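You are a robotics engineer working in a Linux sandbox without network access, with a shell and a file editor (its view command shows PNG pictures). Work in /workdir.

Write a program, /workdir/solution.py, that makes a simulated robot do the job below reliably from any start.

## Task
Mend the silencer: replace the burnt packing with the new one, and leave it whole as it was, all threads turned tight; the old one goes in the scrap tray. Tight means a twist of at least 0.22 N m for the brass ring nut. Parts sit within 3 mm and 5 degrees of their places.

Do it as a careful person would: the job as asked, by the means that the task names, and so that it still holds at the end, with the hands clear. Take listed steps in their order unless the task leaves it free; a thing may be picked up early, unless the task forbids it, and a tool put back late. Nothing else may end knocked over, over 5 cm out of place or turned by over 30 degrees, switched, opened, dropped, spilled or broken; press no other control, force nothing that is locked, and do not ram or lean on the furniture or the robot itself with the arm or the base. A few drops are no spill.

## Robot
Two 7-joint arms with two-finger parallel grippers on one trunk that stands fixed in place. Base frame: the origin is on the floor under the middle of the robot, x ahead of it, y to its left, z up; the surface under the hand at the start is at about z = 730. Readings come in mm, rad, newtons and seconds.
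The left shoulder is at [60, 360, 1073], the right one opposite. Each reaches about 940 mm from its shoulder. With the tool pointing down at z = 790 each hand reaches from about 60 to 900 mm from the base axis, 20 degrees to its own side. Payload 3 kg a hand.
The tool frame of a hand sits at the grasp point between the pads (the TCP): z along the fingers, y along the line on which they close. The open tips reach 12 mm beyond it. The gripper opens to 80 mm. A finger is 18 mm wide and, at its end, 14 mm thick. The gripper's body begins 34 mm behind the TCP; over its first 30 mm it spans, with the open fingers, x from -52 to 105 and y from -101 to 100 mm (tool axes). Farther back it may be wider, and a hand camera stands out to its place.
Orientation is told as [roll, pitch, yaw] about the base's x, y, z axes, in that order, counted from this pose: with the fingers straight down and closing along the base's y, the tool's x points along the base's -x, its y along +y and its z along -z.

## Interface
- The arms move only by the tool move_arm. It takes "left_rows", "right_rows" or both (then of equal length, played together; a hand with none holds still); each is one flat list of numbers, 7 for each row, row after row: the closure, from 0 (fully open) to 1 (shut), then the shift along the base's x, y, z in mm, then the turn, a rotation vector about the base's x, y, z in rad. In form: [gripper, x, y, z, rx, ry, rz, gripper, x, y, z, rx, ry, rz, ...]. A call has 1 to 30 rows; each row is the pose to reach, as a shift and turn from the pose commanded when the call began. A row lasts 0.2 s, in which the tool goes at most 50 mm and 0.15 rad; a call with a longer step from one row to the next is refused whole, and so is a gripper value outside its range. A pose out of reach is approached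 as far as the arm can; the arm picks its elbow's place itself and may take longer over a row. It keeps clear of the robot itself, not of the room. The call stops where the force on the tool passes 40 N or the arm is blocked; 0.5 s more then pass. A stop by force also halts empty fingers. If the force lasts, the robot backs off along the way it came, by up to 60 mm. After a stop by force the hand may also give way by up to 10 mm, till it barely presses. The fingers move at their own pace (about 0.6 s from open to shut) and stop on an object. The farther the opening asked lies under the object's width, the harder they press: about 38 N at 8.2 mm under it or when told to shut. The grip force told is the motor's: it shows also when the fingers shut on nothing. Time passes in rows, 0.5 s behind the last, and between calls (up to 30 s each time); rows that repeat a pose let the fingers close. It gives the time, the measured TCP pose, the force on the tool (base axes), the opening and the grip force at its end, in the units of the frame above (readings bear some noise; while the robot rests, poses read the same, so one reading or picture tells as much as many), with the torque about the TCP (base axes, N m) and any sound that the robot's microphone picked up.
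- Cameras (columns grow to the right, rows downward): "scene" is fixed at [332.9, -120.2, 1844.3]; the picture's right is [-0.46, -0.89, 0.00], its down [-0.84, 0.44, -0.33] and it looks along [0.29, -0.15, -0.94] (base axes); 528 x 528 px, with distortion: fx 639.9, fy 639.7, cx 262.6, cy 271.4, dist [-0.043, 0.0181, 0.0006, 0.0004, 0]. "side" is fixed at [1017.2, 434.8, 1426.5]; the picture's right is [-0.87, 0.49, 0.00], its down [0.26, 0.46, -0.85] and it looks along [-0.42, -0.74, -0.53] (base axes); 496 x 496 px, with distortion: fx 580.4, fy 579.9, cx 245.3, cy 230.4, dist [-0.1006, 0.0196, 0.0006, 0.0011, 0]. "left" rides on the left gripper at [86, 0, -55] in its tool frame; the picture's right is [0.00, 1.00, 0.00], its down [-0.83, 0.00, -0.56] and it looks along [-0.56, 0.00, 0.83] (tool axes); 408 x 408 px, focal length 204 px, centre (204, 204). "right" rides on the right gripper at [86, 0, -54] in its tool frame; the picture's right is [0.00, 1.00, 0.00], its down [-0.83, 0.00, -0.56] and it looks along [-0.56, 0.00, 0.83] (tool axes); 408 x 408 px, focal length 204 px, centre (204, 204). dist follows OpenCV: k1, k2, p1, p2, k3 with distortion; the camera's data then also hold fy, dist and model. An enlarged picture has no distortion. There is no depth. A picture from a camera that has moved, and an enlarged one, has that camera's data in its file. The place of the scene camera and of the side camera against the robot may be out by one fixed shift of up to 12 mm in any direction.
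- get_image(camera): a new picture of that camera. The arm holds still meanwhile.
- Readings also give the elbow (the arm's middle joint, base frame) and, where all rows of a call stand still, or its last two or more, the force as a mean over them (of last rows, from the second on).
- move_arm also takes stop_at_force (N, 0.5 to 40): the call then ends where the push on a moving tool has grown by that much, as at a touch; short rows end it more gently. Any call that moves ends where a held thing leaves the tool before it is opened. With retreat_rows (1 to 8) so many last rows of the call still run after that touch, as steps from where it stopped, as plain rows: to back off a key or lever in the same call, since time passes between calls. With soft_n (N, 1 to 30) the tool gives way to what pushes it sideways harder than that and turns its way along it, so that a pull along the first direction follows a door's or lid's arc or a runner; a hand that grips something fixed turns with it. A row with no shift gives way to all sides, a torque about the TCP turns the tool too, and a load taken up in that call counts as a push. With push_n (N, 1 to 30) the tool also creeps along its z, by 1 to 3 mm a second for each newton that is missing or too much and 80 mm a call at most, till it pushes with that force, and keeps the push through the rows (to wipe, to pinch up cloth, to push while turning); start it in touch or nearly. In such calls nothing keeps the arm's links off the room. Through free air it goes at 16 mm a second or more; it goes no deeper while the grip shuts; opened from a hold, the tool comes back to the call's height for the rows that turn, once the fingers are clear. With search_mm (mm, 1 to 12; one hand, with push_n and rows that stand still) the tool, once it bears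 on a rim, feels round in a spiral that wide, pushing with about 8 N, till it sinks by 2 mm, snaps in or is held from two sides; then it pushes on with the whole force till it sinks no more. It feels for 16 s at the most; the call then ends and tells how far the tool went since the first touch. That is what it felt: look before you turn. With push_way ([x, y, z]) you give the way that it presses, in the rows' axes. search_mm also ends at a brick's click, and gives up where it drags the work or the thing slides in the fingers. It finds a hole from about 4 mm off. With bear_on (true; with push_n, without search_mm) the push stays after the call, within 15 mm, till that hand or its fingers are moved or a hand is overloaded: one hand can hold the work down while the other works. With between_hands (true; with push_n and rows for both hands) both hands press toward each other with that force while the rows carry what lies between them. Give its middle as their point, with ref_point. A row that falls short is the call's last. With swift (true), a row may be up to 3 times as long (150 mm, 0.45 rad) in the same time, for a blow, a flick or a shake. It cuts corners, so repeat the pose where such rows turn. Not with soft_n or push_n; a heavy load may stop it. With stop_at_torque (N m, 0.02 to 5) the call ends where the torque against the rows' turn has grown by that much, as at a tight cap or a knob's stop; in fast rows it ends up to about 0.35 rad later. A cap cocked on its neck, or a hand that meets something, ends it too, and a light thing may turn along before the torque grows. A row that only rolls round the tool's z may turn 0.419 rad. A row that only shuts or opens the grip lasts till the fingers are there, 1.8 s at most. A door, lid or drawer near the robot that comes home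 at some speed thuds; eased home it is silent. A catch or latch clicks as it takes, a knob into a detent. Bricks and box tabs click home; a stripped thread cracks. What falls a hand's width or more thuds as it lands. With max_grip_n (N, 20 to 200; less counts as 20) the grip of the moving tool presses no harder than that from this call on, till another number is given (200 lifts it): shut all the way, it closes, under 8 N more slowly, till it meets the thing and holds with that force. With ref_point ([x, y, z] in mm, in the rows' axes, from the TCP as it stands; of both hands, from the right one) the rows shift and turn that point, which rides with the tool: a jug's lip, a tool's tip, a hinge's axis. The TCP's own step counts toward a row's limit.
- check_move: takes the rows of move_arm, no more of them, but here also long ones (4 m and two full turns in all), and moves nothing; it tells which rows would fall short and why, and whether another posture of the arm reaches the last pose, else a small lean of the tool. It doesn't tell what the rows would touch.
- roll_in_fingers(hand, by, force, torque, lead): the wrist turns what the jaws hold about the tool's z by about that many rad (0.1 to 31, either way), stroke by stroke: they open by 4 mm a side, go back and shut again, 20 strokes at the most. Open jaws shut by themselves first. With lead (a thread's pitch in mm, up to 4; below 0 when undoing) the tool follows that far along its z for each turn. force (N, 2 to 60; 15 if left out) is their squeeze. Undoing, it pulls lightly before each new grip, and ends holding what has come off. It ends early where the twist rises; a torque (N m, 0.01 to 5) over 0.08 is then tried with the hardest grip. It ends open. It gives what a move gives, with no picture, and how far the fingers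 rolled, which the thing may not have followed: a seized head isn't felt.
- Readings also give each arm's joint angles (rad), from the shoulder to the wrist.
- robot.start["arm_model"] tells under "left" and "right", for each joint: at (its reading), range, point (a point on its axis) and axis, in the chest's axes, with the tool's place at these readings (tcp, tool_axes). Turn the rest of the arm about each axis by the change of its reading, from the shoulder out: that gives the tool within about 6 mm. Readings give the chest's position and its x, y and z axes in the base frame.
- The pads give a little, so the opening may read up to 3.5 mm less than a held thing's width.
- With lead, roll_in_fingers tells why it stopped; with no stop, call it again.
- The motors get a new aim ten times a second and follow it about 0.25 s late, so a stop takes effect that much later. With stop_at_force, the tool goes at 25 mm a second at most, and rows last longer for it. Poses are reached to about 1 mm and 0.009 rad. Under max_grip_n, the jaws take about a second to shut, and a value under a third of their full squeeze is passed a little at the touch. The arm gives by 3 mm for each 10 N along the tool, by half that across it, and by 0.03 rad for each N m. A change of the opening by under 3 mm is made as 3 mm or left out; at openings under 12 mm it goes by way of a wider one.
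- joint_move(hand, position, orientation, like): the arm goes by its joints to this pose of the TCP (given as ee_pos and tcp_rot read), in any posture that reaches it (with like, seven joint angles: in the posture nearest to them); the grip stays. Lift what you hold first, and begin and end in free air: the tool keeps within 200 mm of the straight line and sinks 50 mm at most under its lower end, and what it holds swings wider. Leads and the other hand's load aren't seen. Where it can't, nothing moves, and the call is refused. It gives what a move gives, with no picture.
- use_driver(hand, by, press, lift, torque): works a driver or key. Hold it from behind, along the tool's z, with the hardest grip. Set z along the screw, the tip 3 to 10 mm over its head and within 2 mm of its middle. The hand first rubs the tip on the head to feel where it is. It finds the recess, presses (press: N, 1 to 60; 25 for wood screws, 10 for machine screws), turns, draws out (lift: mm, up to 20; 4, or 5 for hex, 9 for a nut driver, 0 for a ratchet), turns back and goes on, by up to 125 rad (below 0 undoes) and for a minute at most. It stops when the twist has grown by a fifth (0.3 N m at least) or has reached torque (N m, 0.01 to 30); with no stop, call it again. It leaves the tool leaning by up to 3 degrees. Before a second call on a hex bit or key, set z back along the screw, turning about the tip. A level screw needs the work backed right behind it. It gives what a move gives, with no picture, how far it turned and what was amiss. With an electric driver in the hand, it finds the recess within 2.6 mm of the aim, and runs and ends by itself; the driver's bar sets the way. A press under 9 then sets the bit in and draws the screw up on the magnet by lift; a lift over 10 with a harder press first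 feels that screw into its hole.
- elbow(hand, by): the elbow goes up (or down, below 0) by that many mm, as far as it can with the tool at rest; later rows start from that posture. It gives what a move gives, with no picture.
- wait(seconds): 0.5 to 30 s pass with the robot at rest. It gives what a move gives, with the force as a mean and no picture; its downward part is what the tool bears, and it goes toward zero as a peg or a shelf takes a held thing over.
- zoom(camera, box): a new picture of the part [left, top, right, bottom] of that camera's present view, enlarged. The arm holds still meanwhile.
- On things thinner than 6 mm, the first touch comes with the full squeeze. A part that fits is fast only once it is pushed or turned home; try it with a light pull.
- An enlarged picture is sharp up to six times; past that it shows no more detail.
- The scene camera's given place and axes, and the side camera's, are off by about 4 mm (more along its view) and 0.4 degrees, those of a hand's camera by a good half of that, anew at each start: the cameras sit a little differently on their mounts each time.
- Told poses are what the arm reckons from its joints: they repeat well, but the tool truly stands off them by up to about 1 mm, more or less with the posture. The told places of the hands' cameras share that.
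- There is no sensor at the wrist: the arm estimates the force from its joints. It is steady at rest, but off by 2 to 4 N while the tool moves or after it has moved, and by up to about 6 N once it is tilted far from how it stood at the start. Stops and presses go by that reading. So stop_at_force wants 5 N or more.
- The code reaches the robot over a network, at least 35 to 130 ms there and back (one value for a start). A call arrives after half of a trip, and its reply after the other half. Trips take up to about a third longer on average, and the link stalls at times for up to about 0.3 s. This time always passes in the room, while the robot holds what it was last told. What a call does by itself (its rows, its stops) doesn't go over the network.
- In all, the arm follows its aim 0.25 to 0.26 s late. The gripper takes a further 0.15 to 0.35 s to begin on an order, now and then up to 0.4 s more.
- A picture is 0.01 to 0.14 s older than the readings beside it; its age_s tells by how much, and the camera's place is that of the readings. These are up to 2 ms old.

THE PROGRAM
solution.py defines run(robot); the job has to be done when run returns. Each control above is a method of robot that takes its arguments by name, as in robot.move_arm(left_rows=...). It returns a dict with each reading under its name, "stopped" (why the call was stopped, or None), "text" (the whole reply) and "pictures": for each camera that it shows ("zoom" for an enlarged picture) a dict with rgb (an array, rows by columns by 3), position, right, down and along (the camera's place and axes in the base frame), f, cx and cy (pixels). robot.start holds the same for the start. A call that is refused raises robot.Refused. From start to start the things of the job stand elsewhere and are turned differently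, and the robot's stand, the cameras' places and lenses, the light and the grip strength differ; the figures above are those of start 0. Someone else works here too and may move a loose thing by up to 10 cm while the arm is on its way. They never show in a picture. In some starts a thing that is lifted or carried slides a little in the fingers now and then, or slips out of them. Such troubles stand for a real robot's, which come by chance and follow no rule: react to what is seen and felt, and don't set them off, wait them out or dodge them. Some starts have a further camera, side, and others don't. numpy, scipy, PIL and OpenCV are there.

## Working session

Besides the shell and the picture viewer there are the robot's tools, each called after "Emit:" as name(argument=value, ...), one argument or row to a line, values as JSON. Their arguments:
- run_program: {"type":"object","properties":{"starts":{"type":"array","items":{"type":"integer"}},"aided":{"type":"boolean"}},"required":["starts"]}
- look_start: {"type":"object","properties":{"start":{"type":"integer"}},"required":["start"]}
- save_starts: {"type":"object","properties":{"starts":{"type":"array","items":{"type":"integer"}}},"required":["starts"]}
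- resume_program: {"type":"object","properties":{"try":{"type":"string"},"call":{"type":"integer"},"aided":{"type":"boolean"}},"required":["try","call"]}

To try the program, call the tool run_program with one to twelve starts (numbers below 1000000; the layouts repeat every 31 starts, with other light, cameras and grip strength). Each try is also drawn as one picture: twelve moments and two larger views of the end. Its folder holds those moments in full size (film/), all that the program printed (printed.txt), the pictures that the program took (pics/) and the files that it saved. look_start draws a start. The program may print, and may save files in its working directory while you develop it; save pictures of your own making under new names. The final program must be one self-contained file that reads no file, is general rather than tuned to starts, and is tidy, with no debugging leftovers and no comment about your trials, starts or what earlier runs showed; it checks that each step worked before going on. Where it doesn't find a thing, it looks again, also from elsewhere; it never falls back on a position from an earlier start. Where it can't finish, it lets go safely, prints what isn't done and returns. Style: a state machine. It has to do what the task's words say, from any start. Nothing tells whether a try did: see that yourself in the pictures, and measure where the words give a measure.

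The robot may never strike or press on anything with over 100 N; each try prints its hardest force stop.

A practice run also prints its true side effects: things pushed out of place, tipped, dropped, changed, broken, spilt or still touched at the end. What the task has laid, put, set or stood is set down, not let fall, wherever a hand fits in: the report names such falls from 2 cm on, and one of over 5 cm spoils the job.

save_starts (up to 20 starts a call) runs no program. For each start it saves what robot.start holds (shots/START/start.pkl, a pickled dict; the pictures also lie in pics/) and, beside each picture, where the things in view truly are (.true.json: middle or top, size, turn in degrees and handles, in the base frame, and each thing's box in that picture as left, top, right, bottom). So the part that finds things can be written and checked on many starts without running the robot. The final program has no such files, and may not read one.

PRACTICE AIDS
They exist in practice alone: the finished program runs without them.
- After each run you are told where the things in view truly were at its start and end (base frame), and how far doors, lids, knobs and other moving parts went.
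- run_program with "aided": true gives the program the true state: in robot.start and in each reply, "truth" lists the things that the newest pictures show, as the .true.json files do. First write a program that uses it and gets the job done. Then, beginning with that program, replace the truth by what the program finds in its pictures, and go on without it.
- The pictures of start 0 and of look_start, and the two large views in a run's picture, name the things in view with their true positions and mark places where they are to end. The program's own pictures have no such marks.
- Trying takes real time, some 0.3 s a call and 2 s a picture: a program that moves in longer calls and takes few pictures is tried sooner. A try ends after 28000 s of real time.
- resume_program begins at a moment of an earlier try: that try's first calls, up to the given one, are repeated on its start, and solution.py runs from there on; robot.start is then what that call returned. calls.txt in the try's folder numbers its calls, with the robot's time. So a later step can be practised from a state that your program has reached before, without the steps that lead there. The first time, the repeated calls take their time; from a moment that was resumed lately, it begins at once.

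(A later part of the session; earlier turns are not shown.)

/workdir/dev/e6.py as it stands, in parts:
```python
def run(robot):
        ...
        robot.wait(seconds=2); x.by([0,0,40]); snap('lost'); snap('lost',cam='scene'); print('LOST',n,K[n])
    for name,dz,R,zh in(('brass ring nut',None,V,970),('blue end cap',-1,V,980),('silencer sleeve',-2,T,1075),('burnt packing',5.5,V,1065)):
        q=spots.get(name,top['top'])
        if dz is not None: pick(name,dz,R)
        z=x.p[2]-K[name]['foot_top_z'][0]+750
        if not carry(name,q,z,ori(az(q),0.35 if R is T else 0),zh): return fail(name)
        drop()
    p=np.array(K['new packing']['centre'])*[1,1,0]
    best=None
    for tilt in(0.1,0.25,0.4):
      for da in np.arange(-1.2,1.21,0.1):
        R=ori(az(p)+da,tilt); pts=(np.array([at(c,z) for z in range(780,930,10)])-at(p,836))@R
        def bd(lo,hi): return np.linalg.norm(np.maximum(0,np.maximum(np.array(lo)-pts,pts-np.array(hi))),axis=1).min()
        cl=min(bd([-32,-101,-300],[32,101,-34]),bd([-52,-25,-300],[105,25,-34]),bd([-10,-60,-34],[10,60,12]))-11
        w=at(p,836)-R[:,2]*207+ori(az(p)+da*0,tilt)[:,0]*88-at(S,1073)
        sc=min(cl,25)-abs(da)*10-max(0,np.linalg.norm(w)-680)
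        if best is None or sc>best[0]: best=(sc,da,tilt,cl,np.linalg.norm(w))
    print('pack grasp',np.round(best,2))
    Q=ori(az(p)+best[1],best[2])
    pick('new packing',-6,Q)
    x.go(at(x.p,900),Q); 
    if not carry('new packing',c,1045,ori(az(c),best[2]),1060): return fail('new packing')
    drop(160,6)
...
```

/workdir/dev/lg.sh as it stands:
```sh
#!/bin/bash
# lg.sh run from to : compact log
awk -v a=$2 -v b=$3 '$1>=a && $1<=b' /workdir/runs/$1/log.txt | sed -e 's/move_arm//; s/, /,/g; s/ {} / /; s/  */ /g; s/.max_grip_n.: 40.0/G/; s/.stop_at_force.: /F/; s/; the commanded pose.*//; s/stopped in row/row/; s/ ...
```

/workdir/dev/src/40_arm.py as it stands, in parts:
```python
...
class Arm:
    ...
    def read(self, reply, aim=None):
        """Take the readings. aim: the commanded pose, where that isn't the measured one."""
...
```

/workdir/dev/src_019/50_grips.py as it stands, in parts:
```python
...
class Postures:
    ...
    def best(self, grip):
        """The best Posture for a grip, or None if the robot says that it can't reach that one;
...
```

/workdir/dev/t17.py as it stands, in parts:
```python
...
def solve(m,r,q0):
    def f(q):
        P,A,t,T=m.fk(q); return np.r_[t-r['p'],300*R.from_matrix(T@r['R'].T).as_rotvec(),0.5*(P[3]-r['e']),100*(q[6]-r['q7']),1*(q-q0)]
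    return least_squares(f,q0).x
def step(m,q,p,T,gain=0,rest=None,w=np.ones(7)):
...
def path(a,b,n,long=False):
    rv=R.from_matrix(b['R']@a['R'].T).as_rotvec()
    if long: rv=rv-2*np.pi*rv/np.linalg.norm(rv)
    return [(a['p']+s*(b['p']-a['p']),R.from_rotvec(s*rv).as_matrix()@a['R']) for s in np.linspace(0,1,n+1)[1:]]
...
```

```bash
cd /workdir; python3 - <<'E'
import sys; sys.path.insert(0,'dev')
s=open('dev/t17.py').read()
s=s.replace("    return least_squares(f,q0).x","""    best=None
    for k in range(8):
        x0=np.clip(q0+(k>0)*np.random.default_rng(k).normal(size=7)*0.6,m.rng[:,0]+.01,m.rng[:,1]-.01)
        x=least_squares(f,x0,bounds=(m.rng[:,0]-.05,m.rng[:,1]+.05))
        if best is None or x.cost<best.cost: best=x
        if best.cost<15: break
    return best.x""")
open('dev/t17.py','w').write(s)
E
python3 dev/t17.py 024_start118 | head -48 | cut -c1-200;  python3 dev/t17.py 022_start22 | tail -42 | cut -c1-200
```

```text
16 calibrate None Non el [ 246 -334 1340] -> [ 304 -336 1289] err [-0. -1.  0.] q [ 0.06  0.59  0.12  1.5  -0.08  1.05  0.04] dq [-0.01 -0.    0.01  0.   -0.   -0.    0.  ]
23 search new packing el [ 301 -337 1292] -> [ 198 -338 1368] err [ 0. -1.  0.] q [ 0.1   0.19  0.11  1.8  -0.02  1.15  0.33] dq [-0.01  0.    0.01 -0.   -0.    0.    0.  ]
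25 search new packing el [ 198 -338 1368] -> [ 327 -293 1248] err [ 0.  0. -0.] q [ 0.2   0.75  0.15  1.35 -0.12  1.04  0.22] dq [ 0.  0. -0. -0.  0.  0. -0.]
30 unscrew ring nut b el [ 329 -293 1246] -> [ 303 -318 1287] err [-0. -1.  0.] q [ 0.19  0.6  -0.05  1.5   0.03  1.05  1.  ] dq [-0. -0.  0.  0. -0. -0.  0.]
36 unscrew ring nut b el [ 320 -373 1271] -> [ 308 -308 1279] err [ 0. -1. -0.] q [ 0.25  0.64 -0.12  1.52  0.09  0.99  0.96] dq [-0.01 -0.    0.01 -0.   -0.01 -0.    0.  ]
39 unscrew ring nut b el [ 318 -370 1272] -> [ 307 -305 1279] err [ 0. -0. -0.] q [ 0.27  0.64 -0.14  1.51  0.1   1.    0.96] dq [-0.  0.  0. -0. -0.  0. -0.]
46 carry ring nut ben el [ 324 -386 1263] -> [ 314 -366 1278] err [ -3. -53.  -4.] q [ 2.86 -0.65 -2.91  1.91 -0.2   0.61 -0.01] dq [-0.04 -0.01  0.05 -0.   -0.08 -0.    0.07]
54 set_down ring nut  el [ 315 -359 1277] -> [ 337 -360 1245] err [ -5. -71.  -5.] q [ 2.86 -0.77 -2.91  1.85 -0.25  0.56  0.22] dq [-0.05 -0.01  0.05  0.   -0.13 -0.01  0.12]
56 release ring nut b el [ 337 -360 1245] -> [ 316 -359 1275] err [ -4. -69.  -5.] q [ 2.86 -0.66 -2.91  1.9  -0.2   0.62  0.2 ] dq [-0.08 -0.02  0.08 -0.   -0.13  0.    0.11]
61 reach end cap benc el [ 316 -359 1275] -> [ 304 -322 1286] err [ 11. -67. -11.] q [ 2.91 -0.64 -2.66  1.52 -0.3   1.06  0.15] dq [-0.05 -0.04  0.06 -0.03 -0.07  0.03  0.05]
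68 carry end cap benc el [ 301 -322 1290] -> [ 275 -342 1318] err [  3. -73.  -8.] q [ 2.91 -0.48 -2.87  2.2  -0.19  0.49  0.09] dq [-0.17 -0.05  0.17 -0.02 -0.23  0.03  0.19]
71 set_down end cap b el [ 275 -342 1318] -> [ 307 -340 1285] err [  2. -66.  -6.] q [ 2.91 -0.62 -2.89  2.15 -0.26  0.4   0.12] dq [-0.05 -0.02  0.05 -0.01 -0.18  0.01  0.18]
73 release end cap be el [ 307 -340 1285] -> [ 279 -342 1315] err [  2. -61.  -6.] q [ 2.91 -0.49 -2.88  2.2  -0.2   0.48  0.1 ] dq [-0.09 -0.03  0.09 -0.01 -0.17  0.01  0.15]
78 reach sleeve bench el [ 279 -342 1315] -> [ 308 -323 1282] err [ 11. -67. -12.] q [ 2.91 -0.66 -2.67  1.52 -0.32  1.04  0.16] dq [-0.05 -0.04  0.06 -0.03 -0.07  0.03  0.06]
82 lift sleeve bench  el [ 321 -321 1265] -> [ 289 -326 1303] err [ 11. -57. -10.] q [ 2.91 -0.57 -2.64  1.41 -0.27  1.23  0.13] dq [-0.06 -0.04  0.1  -0.03 -0.08  0.03  0.05]
86 carry sleeve bench el [ 286 -326 1306] -> [ 302 -394 1290] err [-13. -62.  -5.] q [ 2.75 -0.6  -2.91  1.65 -0.14  0.91  0.1 ] dq [-0.13 -0.03  0.15 -0.   -0.12  0.01  0.08]
89 set_down sleeve be el [ 302 -394 1290] -> [ 320 -396 1267] err [-11. -54.  -3.] q [ 2.75 -0.69 -2.91  1.65 -0.17  0.82  0.12] dq [-0.04 -0.01  0.05  0.   -0.06 -0.    0.05]
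91 release sleeve ben el [ 320 -396 1267] -> [ 304 -394 1287] err [-10. -51.  -3.] q [ 2.75 -0.61 -2.91  1.65 -0.14  0.9   0.1 ] dq [-0.06 -0.01  0.06 -0.   -0.06  0.    0.05]
96 reach burnt packin el [ 304 -394 1287] -> [ 262 -281 1317] err [  16. -100.   -1.] q [ 2.91 -0.47 -2.68  1.92 -1.83  0.6  -1.1 ] dq [-0.05 -0.03  0.05 -0.02 -0.    0.01 -0.03]
99 grasp burnt packin el [ 274 -275 1305] -> [ 297 -263 1276] err [  19. -128.   -2.] q [ 0.52  0.66 -0.41  1.8  -1.82  0.29 -0.76] dq [ 2.34 -1.34 -2.21  0.06 -0.21  0.4  -0.21]
101 lift burnt packing el [ 297 -263 1276] -> [ 237 -297 1340] err [-0. -1.  0.] q [ 0.52  0.37 -0.41  1.91 -1.42  0.32 -1.3 ] dq [-0.01 -0.    0.01 -0.   -0.    0.   -0.  ]
105 carry burnt packin el [ 227 -303 1348] -> [ 279 -184 1240] err [-1.  1. -0.] q [ 0.75  0.78 -0.23  1.49 -0.51  1.57 -0.69] dq [ 0.01  0.   -0.01  0.    0.01 -0.   -0.  ]
109 set_down burnt pac el [ 279 -184 1239] -> [ 292 -177 1213] err [-1.  0.  0.] q [ 0.73  0.88 -0.22  1.46 -0.5   1.51 -0.66] dq [ 0.    0.   -0.01  0.    0.   -0.   -0.  ]
111 release burnt pack el [ 292 -177 1213] -> [ 280 -185 1239] err [-0.  0. -0.] q [ 0.74  0.79 -0.23  1.49 -0.52  1.57 -0.69] dq [ 0.  0. -0. -0.  0. -0. -0.]
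116 reach new packing  el [ 280 -185 1239] -> [ 303 -187 1205] err [-12.  26. -17.] q [ 0.8   0.95 -0.7   1.47 -0.67  0.11  1.43] dq [ 0.11  0.08 -0.12  0.04  0.44 -0.05 -0.32]
117 reach new packing  el [ 303 -187 1205] -> [ 310 -177 1176] err [ 1. -1.  0.] q [ 0.81  1.05 -0.74  1.44 -0.65  0.07  1.49] dq [-0.   -0.    0.   -0.   -0.01  0.    0.01]
120 grasp new packing  el [ 310 -177 1176] -> [ 317 -170 1140] err [ 0. -1.  1.] q [ 0.82  1.18 -0.78  1.38 -0.61  0.03  1.56] dq [-0.   -0.    0.   -0.   -0.01  0.    0.01]
124 recover new packin el [ 355 -261 1173] -> [ 345 -267 1203] err [-0. -0. -0.] q [ 0.33  0.91 -0.04  1.32 -1.53  0.4   1.88] dq [-0.  0.  0. -0. -0.  0. -0.]
129 reach new packing  el [ 345 -267 1204] -> [ 335 -275 1228] err [-0. -0. -0.] q [ 0.3   0.82  0.    1.39 -1.44  0.43  1.75] dq [ 0.  0. -0. -0.  0. -0. -0.]
130 reach new packing  el [ 335 -275 1228] -> [ 345 -268 1204] err [-0. -0. -0.] q [ 0.32  0.9  -0.03  1.34 -1.5   0.41  1.84] dq [-0. -0.  0. -0. -0.  0.  0.]
134 grasp new packing  el [ 344 -267 1205] -> [ 355 -259 1170] err [ 0. -1. -0.] q [ 0.35  1.02 -0.08  1.27 -1.58  0.39  1.97] dq [-0.01 -0.    0.01 -0.   -0.01  0.    0.  ]
136 lift new packing t el [ 355 -260 1170] -> [ 344 -266 1205] err [-0. -1. -0.] q [ 0.34  0.9  -0.05  1.35 -1.51  0.4   1.87] dq [-0.01 -0.    0.01 -0.   -0.01  0.    0.  ]
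139 carry new packing  el [ 344 -266 1205] -> [ 307 -419 1278] err [  1. -22.  -9.] q [-0.34  0.65  0.32  1.44 -2.19 -0.57  1.63] dq [-0.16  0.06  0.27 -0.05 -0.35  0.06  0.24]
142 set_down new packi el [ 307 -419 1278] -> [ 319 -452 1250] err [-0. -3. -2.] q [-0.48  0.77  0.48  1.56 -2.07 -0.43  1.33] dq [-0.02  0.01  0.03 -0.01 -0.04  0.01  0.03]
153 lift new packing b el [ 327 -431 1247] -> [ 306 -415 1280] err [ 1. 14.  3.] q [-0.31  0.64  0.3   1.44 -2.19 -0.57  1.63] dq [ 0.11 -0.02 -0.16  0.03  0.15 -0.   -0.09]
156 carry new packing  el [ 306 -415 1280] -> [ 344 -372 1234] err [ 1. -4. -3.] q [-0.24  0.86  0.73  1.69 -2.05  0.78  1.97] dq [-0.02  0.01  0.03  0.   -0.01  0.02 -0.01]
159 set_down new packi el [ 344 -372 1233] -> [ 360 -365 1202] err [ 0. -1. -1.] q [-0.19  0.96  0.67  1.64 -2.14  0.78  2.05] dq [-0.01  0.    0.01  0.   -0.    0.01 -0.  ]
161 release new packin el [ 361 -365 1201] -> [ 347 -371 1228] err [-0.  1.  1.] q [-0.23  0.87  0.72  1.68 -2.06  0.78  1.99] dq [ 0.01 -0.   -0.01 -0.    0.   -0.01  0.  ]
166 reach new packing  el [ 347 -371 1228] -> [ 363 -395 1191] err [ 0. -2. -2.] q [-0.35  1.05  1.01  1.38 -1.06  1.05  0.75] dq [-0.01  0.01  0.02 -0.   -0.02  0.01  0.  ]
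170 grasp new packing  el [ 366 -394 1183] -> [ 374 -392 1157] err [-0.  1.  1.] q [-0.31  1.15  0.94  1.37 -1.13  0.96  0.78] dq [ 0.01 -0.01 -0.01  0.    0.01 -0.01 -0.  ]
172 lift new packing t el [ 374 -392 1157] -> [ 366 -396 1182] err [-1.  1.  1.] q [-0.34  1.08  1.    1.38 -1.08  1.04  0.76] dq [ 0.   -0.01 -0.01  0.    0.01 -0.01 -0.  ]
175 carry new packing  el [ 366 -396 1182] -> [ 295 -475 1269] err [-0. -1. -1.] q [-0.76  0.82  1.25  1.56 -0.89  1.17  0.46] dq [-0.    0.    0.   -0.   -0.01  0.    0.  ]
178 set_down new packi el [ 295 -475 1269] -> [ 308 -482 1247] err [-1. -0.  1.] q [-0.74  0.89  1.17  1.63 -0.97  1.06  0.51] dq [-0. -0. -0.  0.  0. -0.  0.]
186 lift new packing t el [ 314 -479 1240] -> [ 291 -467 1278] err [ 0. -2. -2.] q [-0.74  0.78  1.2   1.58 -0.85  1.13  0.43] dq [-0.01  0.01  0.01 -0.   -0.01  0.01  0.01]
192 set_down new packi el [ 292 -456 1282] -> [ 307 -464 1260] err [ 0.  0. -0.] q [-0.67  0.82  1.07  1.62 -0.91  1.03  0.75] dq [-0.  0.  0. -0. -0.  0.  0.]
193 set_down new packi el [ 307 -464 1260] -> [ 324 -468 1231] err [ 0. -0.  0.] q [-0.63  0.91  0.98  1.65 -1.01  0.92  0.81] dq [ 0. -0. -0. -0.  0. -0. -0.]
196 release new packin el [ 326 -468 1228] -> [ 314 -464 1250] err [-0. -3. -1.] q [-0.65  0.85  1.02  1.64 -0.94  0.97  0.77] dq [-0.01  0.01  0.01 -0.   -0.01  0.01  0.01]
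217 reach sleeve tube  el [ 289 -446 1289] -> [ 289 -475 1275] err [  1. -10.  -7.] q [-0.73  0.74  0.95  1.68 -0.74  0.97  0.59] dq [-0.04  0.04  0.06 -0.01 -0.06  0.03  0.03]
105 carry burnt packin el [ 228 -329 1352] -> [ 289 -213 1253] err [-2.  3. -0.] q [ 0.59  0.73 -0.06  1.55 -0.62  1.59 -0.61] dq [ 0.02  0.   -0.03  0.    0.01 -0.01 -0.01]
109 set_down burnt pac el [ 290 -214 1253] -> [ 301 -203 1227] err [ 3. -4. -0.] q [ 0.6   0.83 -0.09  1.53 -0.6   1.52 -0.59] dq [-0.03 -0.    0.03 -0.   -0.02  0.01  0.01]
111 release burnt pack el [ 301 -203 1227] -> [ 288 -210 1253] err [-0. -0. -1.] q [ 0.61  0.73 -0.09  1.55 -0.6   1.58 -0.63] dq [-0.  0.  0. -0. -0.  0.  0.]
116 reach new packing  el [ 288 -210 1253] -> [ 352 -314 1212] err [-1.  4. -0.] q [ 0.16  0.88 -0.03  1.19  0.02  0.87 -0.01] dq [ 0.03  0.   -0.04 -0.    0.04  0.   -0.02]
123 lift new packing t el [ 365 -313 1181] -> [ 354 -315 1208] err [ 0.  0. -1.] q [ 0.16  0.89 -0.02  1.22  0.03  0.83 -0.01] dq [ 0.  0. -0. -0.  0.  0. -0.]
126 carry new packing  el [ 354 -315 1208] -> [ 252 -342 1337] err [-1.  0. -0.] q [ 0.11  0.37 -0.04  1.65  0.03  0.92 -0.02] dq [ 0.01 -0.   -0.01  0.    0.   -0.   -0.  ]
131 set_down new packi el [ 271 -340 1321] -> [ 297 -337 1297] err [-0. -0. -0.] q [ 0.11  0.56 -0.04  1.76  0.04  0.61 -0.03] dq [-0.  0.  0. -0. -0.  0. -0.]
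134 release new packin el [ 302 -337 1291] -> [ 284 -339 1310] err [ 0.  0. -0.] q [ 0.11  0.51 -0.03  1.76  0.03  0.67 -0.02] dq [ 0.  0. -0. -0.  0.  0. -0.]
139 reach sleeve tube  el [ 284 -339 1310] -> [ 219 -346 1358] err [ 0. -0. -0.] q [ 0.11  0.26 -0.04  2.2   0.02  0.68 -0.02] dq [-0.  0.  0. -0. -0.  0.  0.]
142 grasp sleeve tube  el [ 219 -346 1358] -> [ 249 -343 1339] err [ 0.  0. -1.] q [ 0.11  0.37 -0.04  2.21  0.03  0.57 -0.02] dq [ 0.  0. -0. -0.  0.  0. -0.]
144 lift sleeve tube   el [ 249 -343 1339] -> [ 218 -346 1359] err [-0. -0. -0.] q [ 0.11  0.25 -0.05  2.2   0.02  0.69 -0.02] dq [-0. -0.  0.  0. -0. -0.  0.]
147 carry sleeve tube  el [ 218 -346 1359] -> [ 283 -340 1311] err [ 0.  1. -1.] q [ 0.1   0.5  -0.03  1.37  0.02  1.27 -0.01] dq [ 0.01  0.   -0.01 -0.    0.    0.   -0.  ]
151 set_down sleeve tu el [ 294 -339 1299] -> [ 312 -333 1279] err [ 0. -4.  0.] q [ 0.13  0.63 -0.06  1.55  0.05  0.96 -0.03] dq [-0.03 -0.    0.03  0.   -0.02 -0.    0.01]
159 reach end cap tube el [ 306 -334 1286] -> [ 322 -383 1267] err [-0.  1.  0.] q [-0.05  0.68 -0.13  1.55  0.1   0.92 -0.06] dq [ 0.    0.   -0.01  0.    0.    0.   -0.  ]
160 reach end cap tube el [ 322 -383 1267] -> [ 349 -386 1222] err [0. 0. 0.] q [-0.06  0.84 -0.11  1.53  0.12  0.77 -0.07] dq [ 0. -0. -0.  0.  0. -0. -0.]
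163 grasp end cap tube el [ 349 -386 1222] -> [ 364 -389 1189] err [-0.  1.  0.] q [-0.07  0.95 -0.1   1.49  0.13  0.71 -0.07] dq [ 0. -0. -0.  0.  0. -0. -0.]
165 lift end cap tube  el [ 364 -389 1189] -> [ 349 -387 1223] err [-0.  1. -0.] q [-0.06  0.84 -0.11  1.53  0.12  0.77 -0.07] dq [ 0.  0. -0. -0.  0.  0. -0.]
168 carry end cap tube el [ 349 -387 1223] -> [ 301 -336 1292] err [-1.  0.  0.] q [ 0.12  0.58 -0.05  1.53  0.03  1.03 -0.02] dq [ 0.   -0.   -0.01  0.    0.   -0.   -0.  ]
178 reach end cap tube el [ 300 -337 1293] -> [ 300 -448 1276] err [0. 3. 1.] q [-0.45  0.65  0.32  1.78  1.63  1.26  0.7 ] dq [ 0.02 -0.   -0.02  0.    0.01  0.01  0.  ]
181 grasp end cap tube el [ 311 -448 1263] -> [ 328 -454 1235] err [-0.  0. -0.] q [-0.41  0.8   0.27  1.71  1.63  1.28  0.61] dq [ 0. -0. -0. -0.  0.  0.  0.]
183 lift end cap tube  el [ 328 -454 1234] -> [ 307 -448 1267] err [1. 1. 0.] q [-0.43  0.69  0.29  1.76  1.64  1.27  0.68] dq [ 0.01 -0.   -0.01 -0.    0.    0.    0.  ]
186 carry end cap tube el [ 307 -448 1267] -> [ 337 -468 1209] err [2. 8. 2.] q [-0.46  0.9   0.32  1.46  1.29  1.51 -2.1 ] dq [ 0.04 -0.01 -0.06 -0.    0.04  0.03 -0.01]
190 set_down end cap t el [ 339 -469 1202] -> [ 350 -468 1177] err [-1. -3. -1.] q [-0.43  1.    0.29  1.38  1.27  1.54 -2.33] dq [-0.02  0.    0.02  0.   -0.02 -0.01  0.  ]
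192 release end cap tu el [ 350 -468 1177] -> [ 338 -466 1208] err [-0.  0.  0.] q [-0.45  0.9   0.31  1.44  1.28  1.54 -2.29] dq [ 0. -0. -0.  0.  0.  0. -0.]
197 reach end cap tube el [ 338 -466 1208] -> [ 320 -463 1241] err [0. 1. 1.] q [-0.47  0.78  0.33  1.47  1.3   1.55 -2.21] dq [ 0.01 -0.   -0.01  0.    0.01  0.   -0.  ]
198 reach end cap tube el [ 320 -463 1241] -> [ 337 -468 1208] err [ 0.  0. -0.] q [-0.46  0.9   0.32  1.43  1.27  1.54 -2.28] dq [ 0.  0. -0. -0.  0.  0.  0.]
201 grasp end cap tube el [ 337 -468 1208] -> [ 349 -471 1176] err [1. 1. 0.] q [-0.45  1.    0.31  1.38  1.25  1.53 -2.33] dq [ 0.   -0.   -0.01 -0.    0.    0.   -0.  ]
203 lift end cap tube  el [ 349 -471 1176] -> [ 336 -469 1209] err [ 1.  0. -1.] q [-0.46  0.9   0.33  1.43  1.27  1.54 -2.28] dq [ 0.  0. -0. -0.  0.  0.  0.]
206 carry end cap tube el [ 336 -469 1209] -> [ 310 -451 1263] err [-1. -3. -0.] q [-0.44  0.7   0.3   1.75  1.61  1.28  0.48] dq [-0.02  0.    0.03  0.   -0.01 -0.01 -0.  ]
210 set_down end cap t el [ 309 -451 1264] -> [ 326 -457 1235] err [ 0. -0.  0.] q [-0.43  0.8   0.3   1.72  1.62  1.27  0.6 ] dq [ 0. -0. -0.  0.  0.  0. -0.]
212 release end cap tu el [ 326 -457 1235] -> [ 309 -451 1264] err [-0.  0.  0.] q [-0.44  0.7   0.31  1.76  1.63  1.26  0.67] dq [ 0. -0. -0.  0.  0. -0.  0.]
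217 reach ring nut tub el [ 309 -451 1264] -> [ 250 -368 1338] err [-0. -4.  1.] q [ 0.01  0.37 -0.11  2.06  0.06  0.71 -0.04] dq [-0.04 -0.    0.04  0.   -0.02 -0.    0.01]
218 reach ring nut tub el [ 250 -368 1338] -> [ 303 -371 1291] err [ 0.  1. -0.] q [-0.02  0.59 -0.08  2.04  0.08  0.51 -0.05] dq [ 0.01  0.   -0.   -0.    0.    0.   -0.  ]
221 grasp ring nut tub el [ 303 -371 1291] -> [ 325 -373 1264] err [-0.  1. -0.] q [-0.03  0.69 -0.06  2.01  0.09  0.44 -0.06] dq [ 0.  0. -0. -0.  0.  0. -0.]
223 lift ring nut tube el [ 325 -372 1264] -> [ 298 -371 1296] err [0. 1. 0.] q [-0.02  0.56 -0.08  2.05  0.08  0.53 -0.05] dq [ 0.  0. -0. -0.  0.  0. -0.]
226 carry ring nut tub el [ 298 -371 1296] -> [ 302 -339 1291] err [-0.  0.  0.] q [ 0.1   0.58 -0.02  1.52  0.01  1.04 -0.01] dq [ 0. -0. -0.  0.  0. -0. -0.]
236 reach ring nut tub el [ 297 -339 1297] -> [ 281 -229 1275] err [ 1. -2.  0.] q [ 0.65  0.66 -0.37  1.78 -1.61  1.24 -0.7 ] dq [-0.02 -0.    0.02 -0.   -0.01  0.01 -0.  ]
240 grasp ring nut tub el [ 283 -228 1272] -> [ 301 -217 1241] err [-0. -1.  0.] q [ 0.64  0.79 -0.36  1.73 -1.6   1.24 -0.62] dq [-0.   -0.    0.01  0.   -0.    0.   -0.  ]
242 lift ring nut tube el [ 301 -218 1242] -> [ 281 -229 1275] err [-0. -1. -0.] q [ 0.65  0.66 -0.37  1.78 -1.61  1.24 -0.7 ] dq [-0. -0.  0.  0. -0.  0. -0.]
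275 give_up ring nut b el [ 281 -229 1275] -> [ 301 -217 1242] err [-1. -1. -0.] q [ 0.64  0.79 -0.36  1.74 -1.6   1.24 -0.62] dq [-0. -0.  0. -0. -0.  0. -0.]
277 give_up ring nut b el [ 301 -217 1241] -> [ 284 -227 1270] err [-0.  0. -0.] q [ 0.65  0.68 -0.37  1.78 -1.61  1.24 -0.68] dq [ 0.  0. -0. -0.  0. -0. -0.]
278 give_up ring nut b el [ 284 -227 1270] -> [ -52 -490 1351] err [-9. 10.  1.] q [ 0.78 -0.81 -0.17  2.49 -0.12  1.45  0.67] dq [-0.06  0.    0.04  0.    0.03 -0.   -0.03]
```

```bash
cd /workdir; dev/lg.sh 022_start22 232 250 220; echo; dev/lg.sh 022_start26 166 186 220; echo; dev/lg.sh 022_start29 170 188 220; cat dev/t7.py | head -30
```

```text
232 601s fit ring nut sup 0.88 n 169 [761.1,-304.7,924.9] lean 0.3 ERR [1.1,0.3,0.9] 0 tint 0.99
232 601s fit ring nut sup 0.88 n 169 [761.2,-304.7,924.9] lean 0.0 ERR [1.2,0.3,0.9] 0 tint 0.99
232 601s !! FLIP ring nut
232 601s == reach ring nut tube
235 604s 1 {G} [761.4,-306.0,981.3] [-0.002,0.0,0.08] F [0.2,1.7,2.0] w 57.9 q7 -0.01 el [297.0,-339.0,1297.0] 
236 610s 23 [762.0,-304.8,983.9] [-0.908,1.571,1.267] F [-0.4,1.0,-0.2] w 57.9 q7 -0.7 el [281.0,-229.0,1275.0] 
237 611s 4 {F7.0} [762.1,-305.0,976.9] [-0.942,1.571,1.232] F [-1.9,0.6,-0.4] w 57.9 q7 -0.689 el [283.0,-228.0,1271.0] 
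237 611s == grasp ring nut tube
238 612s 3 [762.1,-305.0,977.0] [-0.927,1.571,1.248] F [-1.9,0.7,-0.4] w 57.9 q7 -0.689 el [283.0,-228.0,1271.0] 
239 614s 3 [760.8,-304.5,977.0] [-0.958,1.571,1.217] F [-1.9,0.6,-0.4] w 57.9 q7 -0.689 el [283.0,-228.0,1272.0] 
240 619s 24 {F7.0} [761.0,-304.9,922.8] [-0.932,1.571,1.244] F [-1.4,1.4,-0.7] w 57.9 q7 -0.62 el [301.0,-217.0,1241.0] 
241 621s 1 {G} [760.2,-305.7,922.8] [-1.388,1.571,0.786] F [-3.0,-0.7,0.1] w 34.8 q7 -0.62 el [301.0,-218.0,1242.0] 
241 621s == lift ring nut tube
242 624s 15 {F25.0} [760.6,-305.0,983.2] [-1.269,1.571,0.903] F [0.9,-0.4,-1.6] w 34.8 q7 -0.698 el [281.0,-229.0,1275.0] 
243 624s fit ring nut sup 0.90 n 142 [761.2,-303.3,984.3] lean 0.3 ERR [0.2,0.7,0.3] 0 tint 0.95
243 624s fit ring nut sup 0.89 n 142 [761.1,-303.2,984.5] lean 0.0 ERR [0.1,0.8,0.5] 0 tint 0.95
243 624s == carry ring nut tube
243 624s !! setback there is no way to set the ring nut down as it is held
243 624s == recover ring nut tube
244 628s wait 0 {'seconds': 1.5} [760.6,-305.0,983.2] [-1.25,1.571,0.923] F [0.9,-0.5,-1.5] w 34.8 q7 -0.698 el [281.0,-229.0,1275.0] 
244 628s == lift ring nut tube
245 629s 3 {F25.0} [760.6,-305.0,983.2] [-1.258,1.571,0.915] F [1.0,-0.5,-1.6] w 34.8 q7 -0.698 el [281.0,-229.0,1275.0] 
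246 629s fit ring nut sup 0.90 n 140 [761.2,-303.4,984.2] lean 0.4 ERR [1.2,0.6,0.2] 0 tint 0.95
246 629s fit ring nut sup 0.89 n 140 [761.1,-303.2,984.4] lean 0.0 ERR [1.1,0.8,0.4] 0 tint 0.95
246 629s == carry ring nut tube
246 629s !! setback there is no way to set the ring nut down as it is held
246 629s == recover ring nut tube
247 632s wait 0 {'seconds': 1.5} [760.6,-305.0,983.2] [-1.258,1.571,0.915] F [1.0,-0.5,-1.5] w 34.8 q7 -0.698 el [281.0,-229.0,1275.0] 
247 632s == lift ring nut bench
248 633s 3 {F25.0} [760.6,-305.0,983.2] [-1.239,1.571,0.934] F [1.0,-0.5,-1.5] w 34.8 q7 -0.698 el [281.0,-229.0,1275.0] 
249 633s fit ring nut sup 0.91 n 140 [761.2,-303.4,984.2] lean 0.4 ERR [1.2,0.6,0.2] 0 tint 0.95
249 633s fit ring nut sup 0.89 n 140 [761.1,-303.2,984.4] lean 0.0 ERR [1.1,0.8,0.4] 0 tint 0.95
249 633s == carry ring nut bench
249 633s !! setback there is no way to set the ring nut down as it is held
249 633s == recover ring nut bench
250 636s wait 0 {'seconds': 1.5} [760.6,-305.0,983.2] [-1.25,1.571,0.923] F [0.9,-0.5,-1.4] w 34.8 q7 -0.698 el [281.0,-229.0,1275.0] 
250 636s == lift ring nut bench

166 468s fit end cap sup 0.92 n 138 [753.8,321.9,900.8] lean 0.5 ERR [0.8,-0.1,0.8] 0 tint 1.00
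166 468s fit end cap sup 0.40 n 168 [756.1,321.5,898.7] lean 174.3 ERR [3.1,-0.5,-1.3] 0 tint 1.00
166 468s fit end cap sup 0.91 n 139 [753.7,321.9,900.7] lean 0.0 ERR [0.7,-0.1,0.7] 0 tint 0.99
166 468s !! FLIP end cap
166 468s == reach end cap tube
169 470s 1 {G} [752.6,321.0,963.8] [-0.002,-0.497,-0.054] F [0.5,-0.6,-0.5] w 79.4 q7 0.061 el [259.0,358.0,1332.0] 
170 476s 25 [754.0,322.7,983.2] [-1.33,1.571,0.967] F [-0.4,-2.3,4.2] w 79.4 q7 0.534 el [241.0,622.0,1143.0] 
171 478s 8 {F7.0} [754.1,322.4,956.5] [-1.319,1.571,0.978] F [1.6,-3.0,2.8] w 79.4 q7 0.496 el [246.0,623.0,1128.0] 
171 478s == grasp end cap tube
172 480s 3 [754.1,322.4,956.6] [-1.267,1.571,1.03] F [1.6,-3.0,2.9] w 79.4 q7 0.496 el [246.0,623.0,1128.0] 
173 484s 22 {F7.0} [754.2,322.2,908.8] [-1.314,1.571,0.981] F [0.2,-2.5,4.6] w 79.4 q7 0.442 el [253.0,622.0,1103.0] 
174 486s 1 {G} [753.9,321.9,908.9] [-1.516,1.571,0.778] F [-0.2,-2.9,3.8] w 56.3 q7 0.442 el [253.0,622.0,1103.0] 
174 486s == lift end cap tube
175 490s 15 {F25.0} [753.6,322.5,969.9] [-1.569,1.571,0.726] F [-0.7,-2.4,1.4] w 56.3 q7 0.51 el [244.0,622.0,1139.0] 
176 490s fit end cap sup 0.81 n 101 [753.5,322.0,961.6] lean 1.1 ERR [0.5,-1.0,0.6] 0 tint 1.00
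176 490s fit end cap sup 0.83 n 104 [753.3,322.2,962.1] lean 0.0 ERR [0.3,-0.8,1.1] 0 tint 1.00
176 490s == carry end cap tube
178 497s 30 [753.3,322.1,953.6] [-1.558,-1.368,0.578] F [-0.4,-2.8,4.4] w 56.3 q7 -1.906 el [235.0,636.0,1065.0] 
179 498s 4 [753.2,321.8,952.2] [-1.482,-1.567,0.494] F [-0.2,-3.5,3.4] w 56.3 q7 -2.107 el [235.0,636.0,1065.0] 
179 498s == align end cap tube
180 498s fit end cap sup 0.80 n 76 [753.5,322.2,962.4] lean 178.5 ERR [0.5,0.2,1.4] 179 tint 1.00
180 498s fit end cap sup 0.73 n 77 [753.3,322.4,962.0] lean 179.8 ERR [0.3,0.4,1.0] 179 tint 1.00
180 498s == lift end cap tube
181 500s 3 {F25.0} [753.1,321.7,952.2] [-1.483,-1.566,0.494] F [-0.2,-3.5,3.4] w 56.3 q7 -2.107 el [235.0,636.0,1065.0] 
182 500s fit end cap sup 0.81 n 75 [753.5,322.1,962.6] lean 178.3 ERR [0.5,0.1,1.6] 179 tint 1.00
182 500s fit end cap sup 0.84 n 75 [753.5,322.1,962.6] lean 178.4 ERR [0.5,0.1,1.6] 179 tint 1.00
182 500s == carry end cap tube
182 500s !! setback there is no way to set the end cap down as it is held
182 500s == recover end cap tube
183 502s wait 0 {'seconds': 1.5} [753.2,321.7,952.2] [-1.482,-1.566,0.494] F [-0.1,-3.5,3.3] w 56.3 q7 -2.107 el [235.0,636.0,1065.0] 
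183 502s == lift end cap tube
184 504s 3 {F25.0} [753.1,321.7,952.2] [-1.48,-1.566,0.492] F [-0.1,-3.5,3.3] w 56.3 q7 -2.107 el [235.0,636.0,1065.0] 
185 504s fit end cap sup 0.80 n 75 [753.5,322.0,962.5] lean 178.3 ERR [0.5,0.0,1.5] 179 tint 1.00
185 504s fit end cap sup 0.83 n 75 [753.5,322.1,962.5] lean 178.4 ERR [0.5,0.1,1.5] 179 tint 1.00
185 504s == carry end cap tube
185 504s !! setback there is no way to set the end cap down as it is held
185 504s == recover end cap tube
186 507s wait 0 {'seconds': 1.5} [753.1,321.7,952.2] [-1.482,-1.565,0.492] F [-0.1,-3.5,3.4] w 56.3 q7 -2.107 el [235.0,636.0,1065.0] 
186 507s == lift end cap bench

170 477s fit end cap sup 0.96 n 139 [788.5,284.6,900.0] lean 0.2 ERR [0.5,-1.4,-0.0] 0 tint 0.99
170 477s fit end cap sup 0.47 n 163 [792.3,284.1,897.0] lean 175.1 ERR [4.3,-1.9,-3.0] 0 tint 1.00
170 477s fit end cap sup 0.93 n 139 [788.4,284.6,900.0] lean 0.0 ERR [0.4,-1.4,-0.0] 0 tint 0.99
170 477s !! FLIP end cap
170 477s == reach end cap tube
173 479s 1 {G} [788.4,285.6,962.3] [0.002,-0.496,-0.106] F [0.4,2.7,-1.0] w 79.4 q7 0.045 el [283.0,346.0,1311.0] 
174 485s 24 [788.5,285.2,982.9] [-1.597,1.567,2.494] F [-2.6,-1.1,0.1] w 79.4 q7 -0.763 el [277.0,180.0,1238.0] 
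175 487s 8 {F7.0} [788.6,285.0,955.8] [-1.518,1.569,2.571] F [-2.8,0.4,1.5] w 79.4 q7 -0.731 el [284.0,176.0,1223.0] 
175 487s == grasp end cap tube
176 488s 3 [788.6,285.0,955.8] [-1.51,1.569,2.579] F [-2.7,0.5,1.4] w 79.4 q7 -0.731 el [284.0,176.0,1223.0] 
177 493s 22 {F7.0} [788.8,285.1,907.5] [-1.493,1.569,2.599] F [0.3,-0.6,-0.7] w 79.4 q7 -0.679 el [297.0,171.0,1194.0] 
178 495s 1 {G} [788.7,285.1,907.5] [-1.444,1.569,2.648] F [0.2,-0.8,-0.4] w 55.9 q7 -0.677 el [297.0,171.0,1194.0] 
178 495s == lift end cap tube
179 499s 15 {F25.0} [788.8,285.5,968.3] [-1.464,1.569,2.625] F [0.9,0.1,-1.9] w 55.9 q7 -0.744 el [281.0,179.0,1231.0] 
180 499s fit end cap sup 0.83 n 106 [788.4,285.6,960.9] lean 0.3 ERR [-0.6,-1.4,-0.1] 0 tint 1.00
180 499s fit end cap sup 0.80 n 107 [788.4,285.5,961.0] lean 0.1 ERR [-0.6,-1.5,0.0] 0 tint 1.00
180 499s == carry end cap tube
181 499s check_move left hand would fall short: row 8,9,10,11,12 (row 8: joint 2,5 at its end (1 is at the shoulder); short by 2.0 mm and 0.122 rad; anothe
182 499s check_move left hand would fall short: row 9,10,11,12 (row 9: joint 2,5 at its end (1 is at the shoulder); short by 2.0 mm and 0.105 rad; another p
182 499s !! setback there is no way to set the end cap down as it is held
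182 499s == recover end cap tube
183 502s wait 0 {'seconds': 1.5} [788.8,285.4,968.3] [-1.448,1.569,2.642] F [0.9,0.2,-2.2] w 55.9 q7 -0.744 el [281.0,179.0,1231.0] 
183 502s == lift end cap tube
184 503s 3 {F25.0} [788.8,285.5,968.3] [-1.454,1.569,2.635] F [0.8,0.2,-2.1] w 55.9 q7 -0.744 el [281.0,179.0,1231.0] 
185 503s fit end cap sup 0.81 n 106 [788.4,285.6,960.8] lean 0.3 ERR [-0.6,-1.4,-0.2] 0 tint 1.00
185 503s fit end cap sup 0.80 n 107 [788.4,285.5,960.9] lean 0.1 ERR [-0.6,-1.5,-0.1] 0 tint 1.00
185 503s == carry end cap tube
186 503s check_move left hand would fall short: row 8,9,10,11,12 (row 8: joint 2,5 at its end (1 is at the shoulder); short by 2.0 mm and 0.122 rad; anothe
187 503s check_move left hand would fall short: row 9,10,11,12 (row 9: joint 2,5 at its end (1 is at the shoulder); short by 2.0 mm and 0.105 rad; another p
187 503s !! setback there is no way to set the end cap down as it is held
187 503s == recover end cap tube
188 506s wait 0 {'seconds': 1.5} [788.8,285.4,968.3] [-1.452,1.569,2.639] F [0.9,0.1,-2.1] w 55.9 q7 -0.744 el [281.0,179.0,1231.0] 
188 506s == lift end cap bench
from common import *
class Fake:
    class Refused(Exception): pass
    def __init__(s,d): s.start=d
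    def check_move(s,**k): return {'text':''}
def desc(arm,tcp,tool,pose,floor):
    z=tool[:,2]; sp=arm.posture(tcp,tool)
    tilt=math.acos(np.clip(-z[2],-1,1))*(1 if tool[2,0]<=0 else -1)
    return 'z%.0f t%.2f sp%.0f b%.1f a%.1f r%.1f'%(tcp[2],tilt,*sp)
if __name__=='__main__':
  for s in (map(int,sys.argv[1:]) if sys.argv[1:] else range(31)):
    d=start(s); T=truths(s); v=View(d['pictures']['scene']); v.bench_tone=v.find_bench_tone()
    b=Bench(); c=at_height(T['brass ring nut']['centre'],730); v.set_mount(np.append(c-b.likely_feet(v)[0],[0,0,0])); b.set_foot(c)
    b.find_tray(v); b.note(NEW,Pose(np.array(T['new packing']['centre'])))
    vs=[v]
    for k in('side','left','right'):
        w=View(d['pictures'][k]); t=w.find_bench_tone()
        if t is not None: w.bench_tone=t; vs.append(w)
    b.chart(vs)
    arm=Arm(Fake(d),'left' if c[1]>0 else 'right'); t0=time.time()
    out=[]
    for part,goal in((NUT,'b'),(CAP,'b'),(SLEEVE,'b'),(OLD,'y'),(NEW,'t'),(SLEEVE,'t'),(CAP,'t'),(NUT,'t')):
        G=grips_on(part)
        if goal=='t': goals=[(Pose(b.seat(part).centre+6*(part is NUT)*UP),0)]
        else: goals=[(Pose(p+part.length/2*UP),k) for p,k in (b.parking_places(part,arm.shoulder) if goal=='b' else b.tray_places(part))]
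        r=choose(G,Postures(arm,b,part,G,[(b.poses[part],0)]),Postures(arm,b,part,G,goals,MOST_DROP)) if goals else None
        if r is None: out.append(part.name+' NONE'); b.note(part,goals[0][0] if goals else None); continue
        b.note(part,r[1][2]); out.append(part.name[:8].ljust(9)+desc(arm,*r[0])+' -> '+desc(arm,*r[1])+' '+str((r[1][2].centre-c)[:2].round()))
    print(s,round(time.time()-t0,1),*(out if sys.argv[1:] else [o for o in out if 'NONE' in o or o.startswith('new')]),sep='\n   ' if sys.argv[1:] else ' ')
```

```bash
cd /workdir; cp -r dev/src dev/src_023; cat dev/ed.py; cat dev/common.py; cat > dev/p1.py <<'E'
from ed import *
g='dev/src/10_geometry.py'; a='dev/src/40_arm.py'; r='dev/src/50_grips.py'; s='dev/src/55_scout.py'; j='dev/src/60_job.py'
E
python3 -c "import scipy,numpy;print(scipy.__version__,numpy.__version__)"
```

```text
def sub(f,a,b,n=1):
    f='/workdir/dev/src/'+f; s=open(f).read(); assert s.count(a)>=1,(f,a); open(f,'w').write(s.replace(a,b,n))
def cut(f,a,b,new):
    f='/workdir/dev/src/'+f; s=open(f).read(); i=s.index(a); j=s.index(b,i) if b else len(s); open(f,'w').write(s[:i]+new+s[j:])
import glob,pickle,json,sys,os,time
SRC=sorted(glob.glob('/workdir/dev/src/*.py'))
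def source(upto='99'): return ''.join(open(f).read() for f in SRC if os.path.basename(f)[:2]<=upto)
exec(compile(source(),'solution','exec'),globals())
def overlay(view,items,k=2):
    im=cv2.resize(bgr(view),None,fx=k,fy=k,interpolation=cv2.INTER_CUBIC)
    for shape,pose,posts in items:
        P,px,n,sh=view.edges(shape,pose.centre[None],pose.axis[None],2.0,posts)
        for u in px[sh]: cv2.circle(im,(int(((u[0]+.5)*k-.5)*16),int(((u[1]+.5)*k-.5)*16)),16,(0,0,255),-1,cv2.LINE_AA,4)
    return im
def tiles(ims,cols,sz,out='/workdir/dev/t.png'):
    L=[]
    for im in ims:
        k=sz/max(im.shape[:2]); im=cv2.resize(im,None,fx=k,fy=k,interpolation=cv2.INTER_AREA)
        c=np.zeros((sz,sz,3),np.uint8); c[:im.shape[0],:im.shape[1]]=im[:sz,:sz]; L.append(c)
    while len(L)%cols: L.append(L[0]*0)
    cv2.imwrite(out,np.vstack([np.hstack(L[k:k+cols]) for k in range(0,len(L),cols)]))
def label(im,t,y=20,s=0.7):
    cv2.putText(im,t,(4,y),0,s,(0,0,0),4); cv2.putText(im,t,(4,y),0,s,(0,255,255),1); return im
NAMES={'brass ring nut':NUT,'blue end cap':CAP,'silencer sleeve':SLEEVE,'new packing':NEW,'burnt packing':OLD}
def loadpic(path):
    d=json.load(open(path[:-4]+'.json')); d['rgb']=cv2.imread(path)[:,:,::-1].copy(); return d
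class Plot:
    C={'orange':(0,140,255),'b':(255,0,0),'gray':(130,130,130),'m':(255,0,255),'k':(0,0,0),'y':(0,200,200),'g':(0,160,0),'r':(0,0,255)}
    def __init__(s,xr,yr,n=800,g=0.2):
        s.xr,s.yr,s.n=xr,yr,n; s.im=np.full((n,n,3),255,np.uint8)
        for x in np.arange(-4,4,g):
            u,v=s.px(x,x); cv2.line(s.im,(u,0),(u,n),(220,)*3); cv2.line(s.im,(0,v),(n,v),(220,)*3)
            cv2.putText(s.im,'%.1f'%x,(u,n-4),0,.4,(0,0,0)); cv2.putText(s.im,'%.1f'%x,(2,v),0,.4,(0,0,0))
    def px(s,x,y): return int((x-s.xr[0])/(s.xr[1]-s.xr[0])*s.n),int((s.yr[1]-y)/(s.yr[1]-s.yr[0])*s.n)
    def plot(s,X,Y,m='.',color='k',ms=1):
        for x,y in zip(X,Y): cv2.circle(s.im,s.px(x,y),0 if m==',' else 1 if m=='.' else 2,s.C[color],1)
def truths(s):
    out={}
    for f in glob.glob(f'/workdir/shots/{s}/pics/*.true.json'):
        d=json.load(open(f))
        for t in (d if isinstance(d,list) else d['things']):
            out[t['name']+('' if 'centre' in t else ' top')]=t
    return out
def start(s): return pickle.load(open(f'/workdir/shots/{s}/start.pkl','rb'))

def bgr(v):
    l,rg,bg=np.moveaxis(v.tones,-1,0); g=l-(rg+bg)/2.7
    return np.clip(np.exp(np.dstack([g+bg/.9,g,g+rg/.9]))-13.5,0,255).astype(np.uint8)
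1.16.1 2.3.5
```

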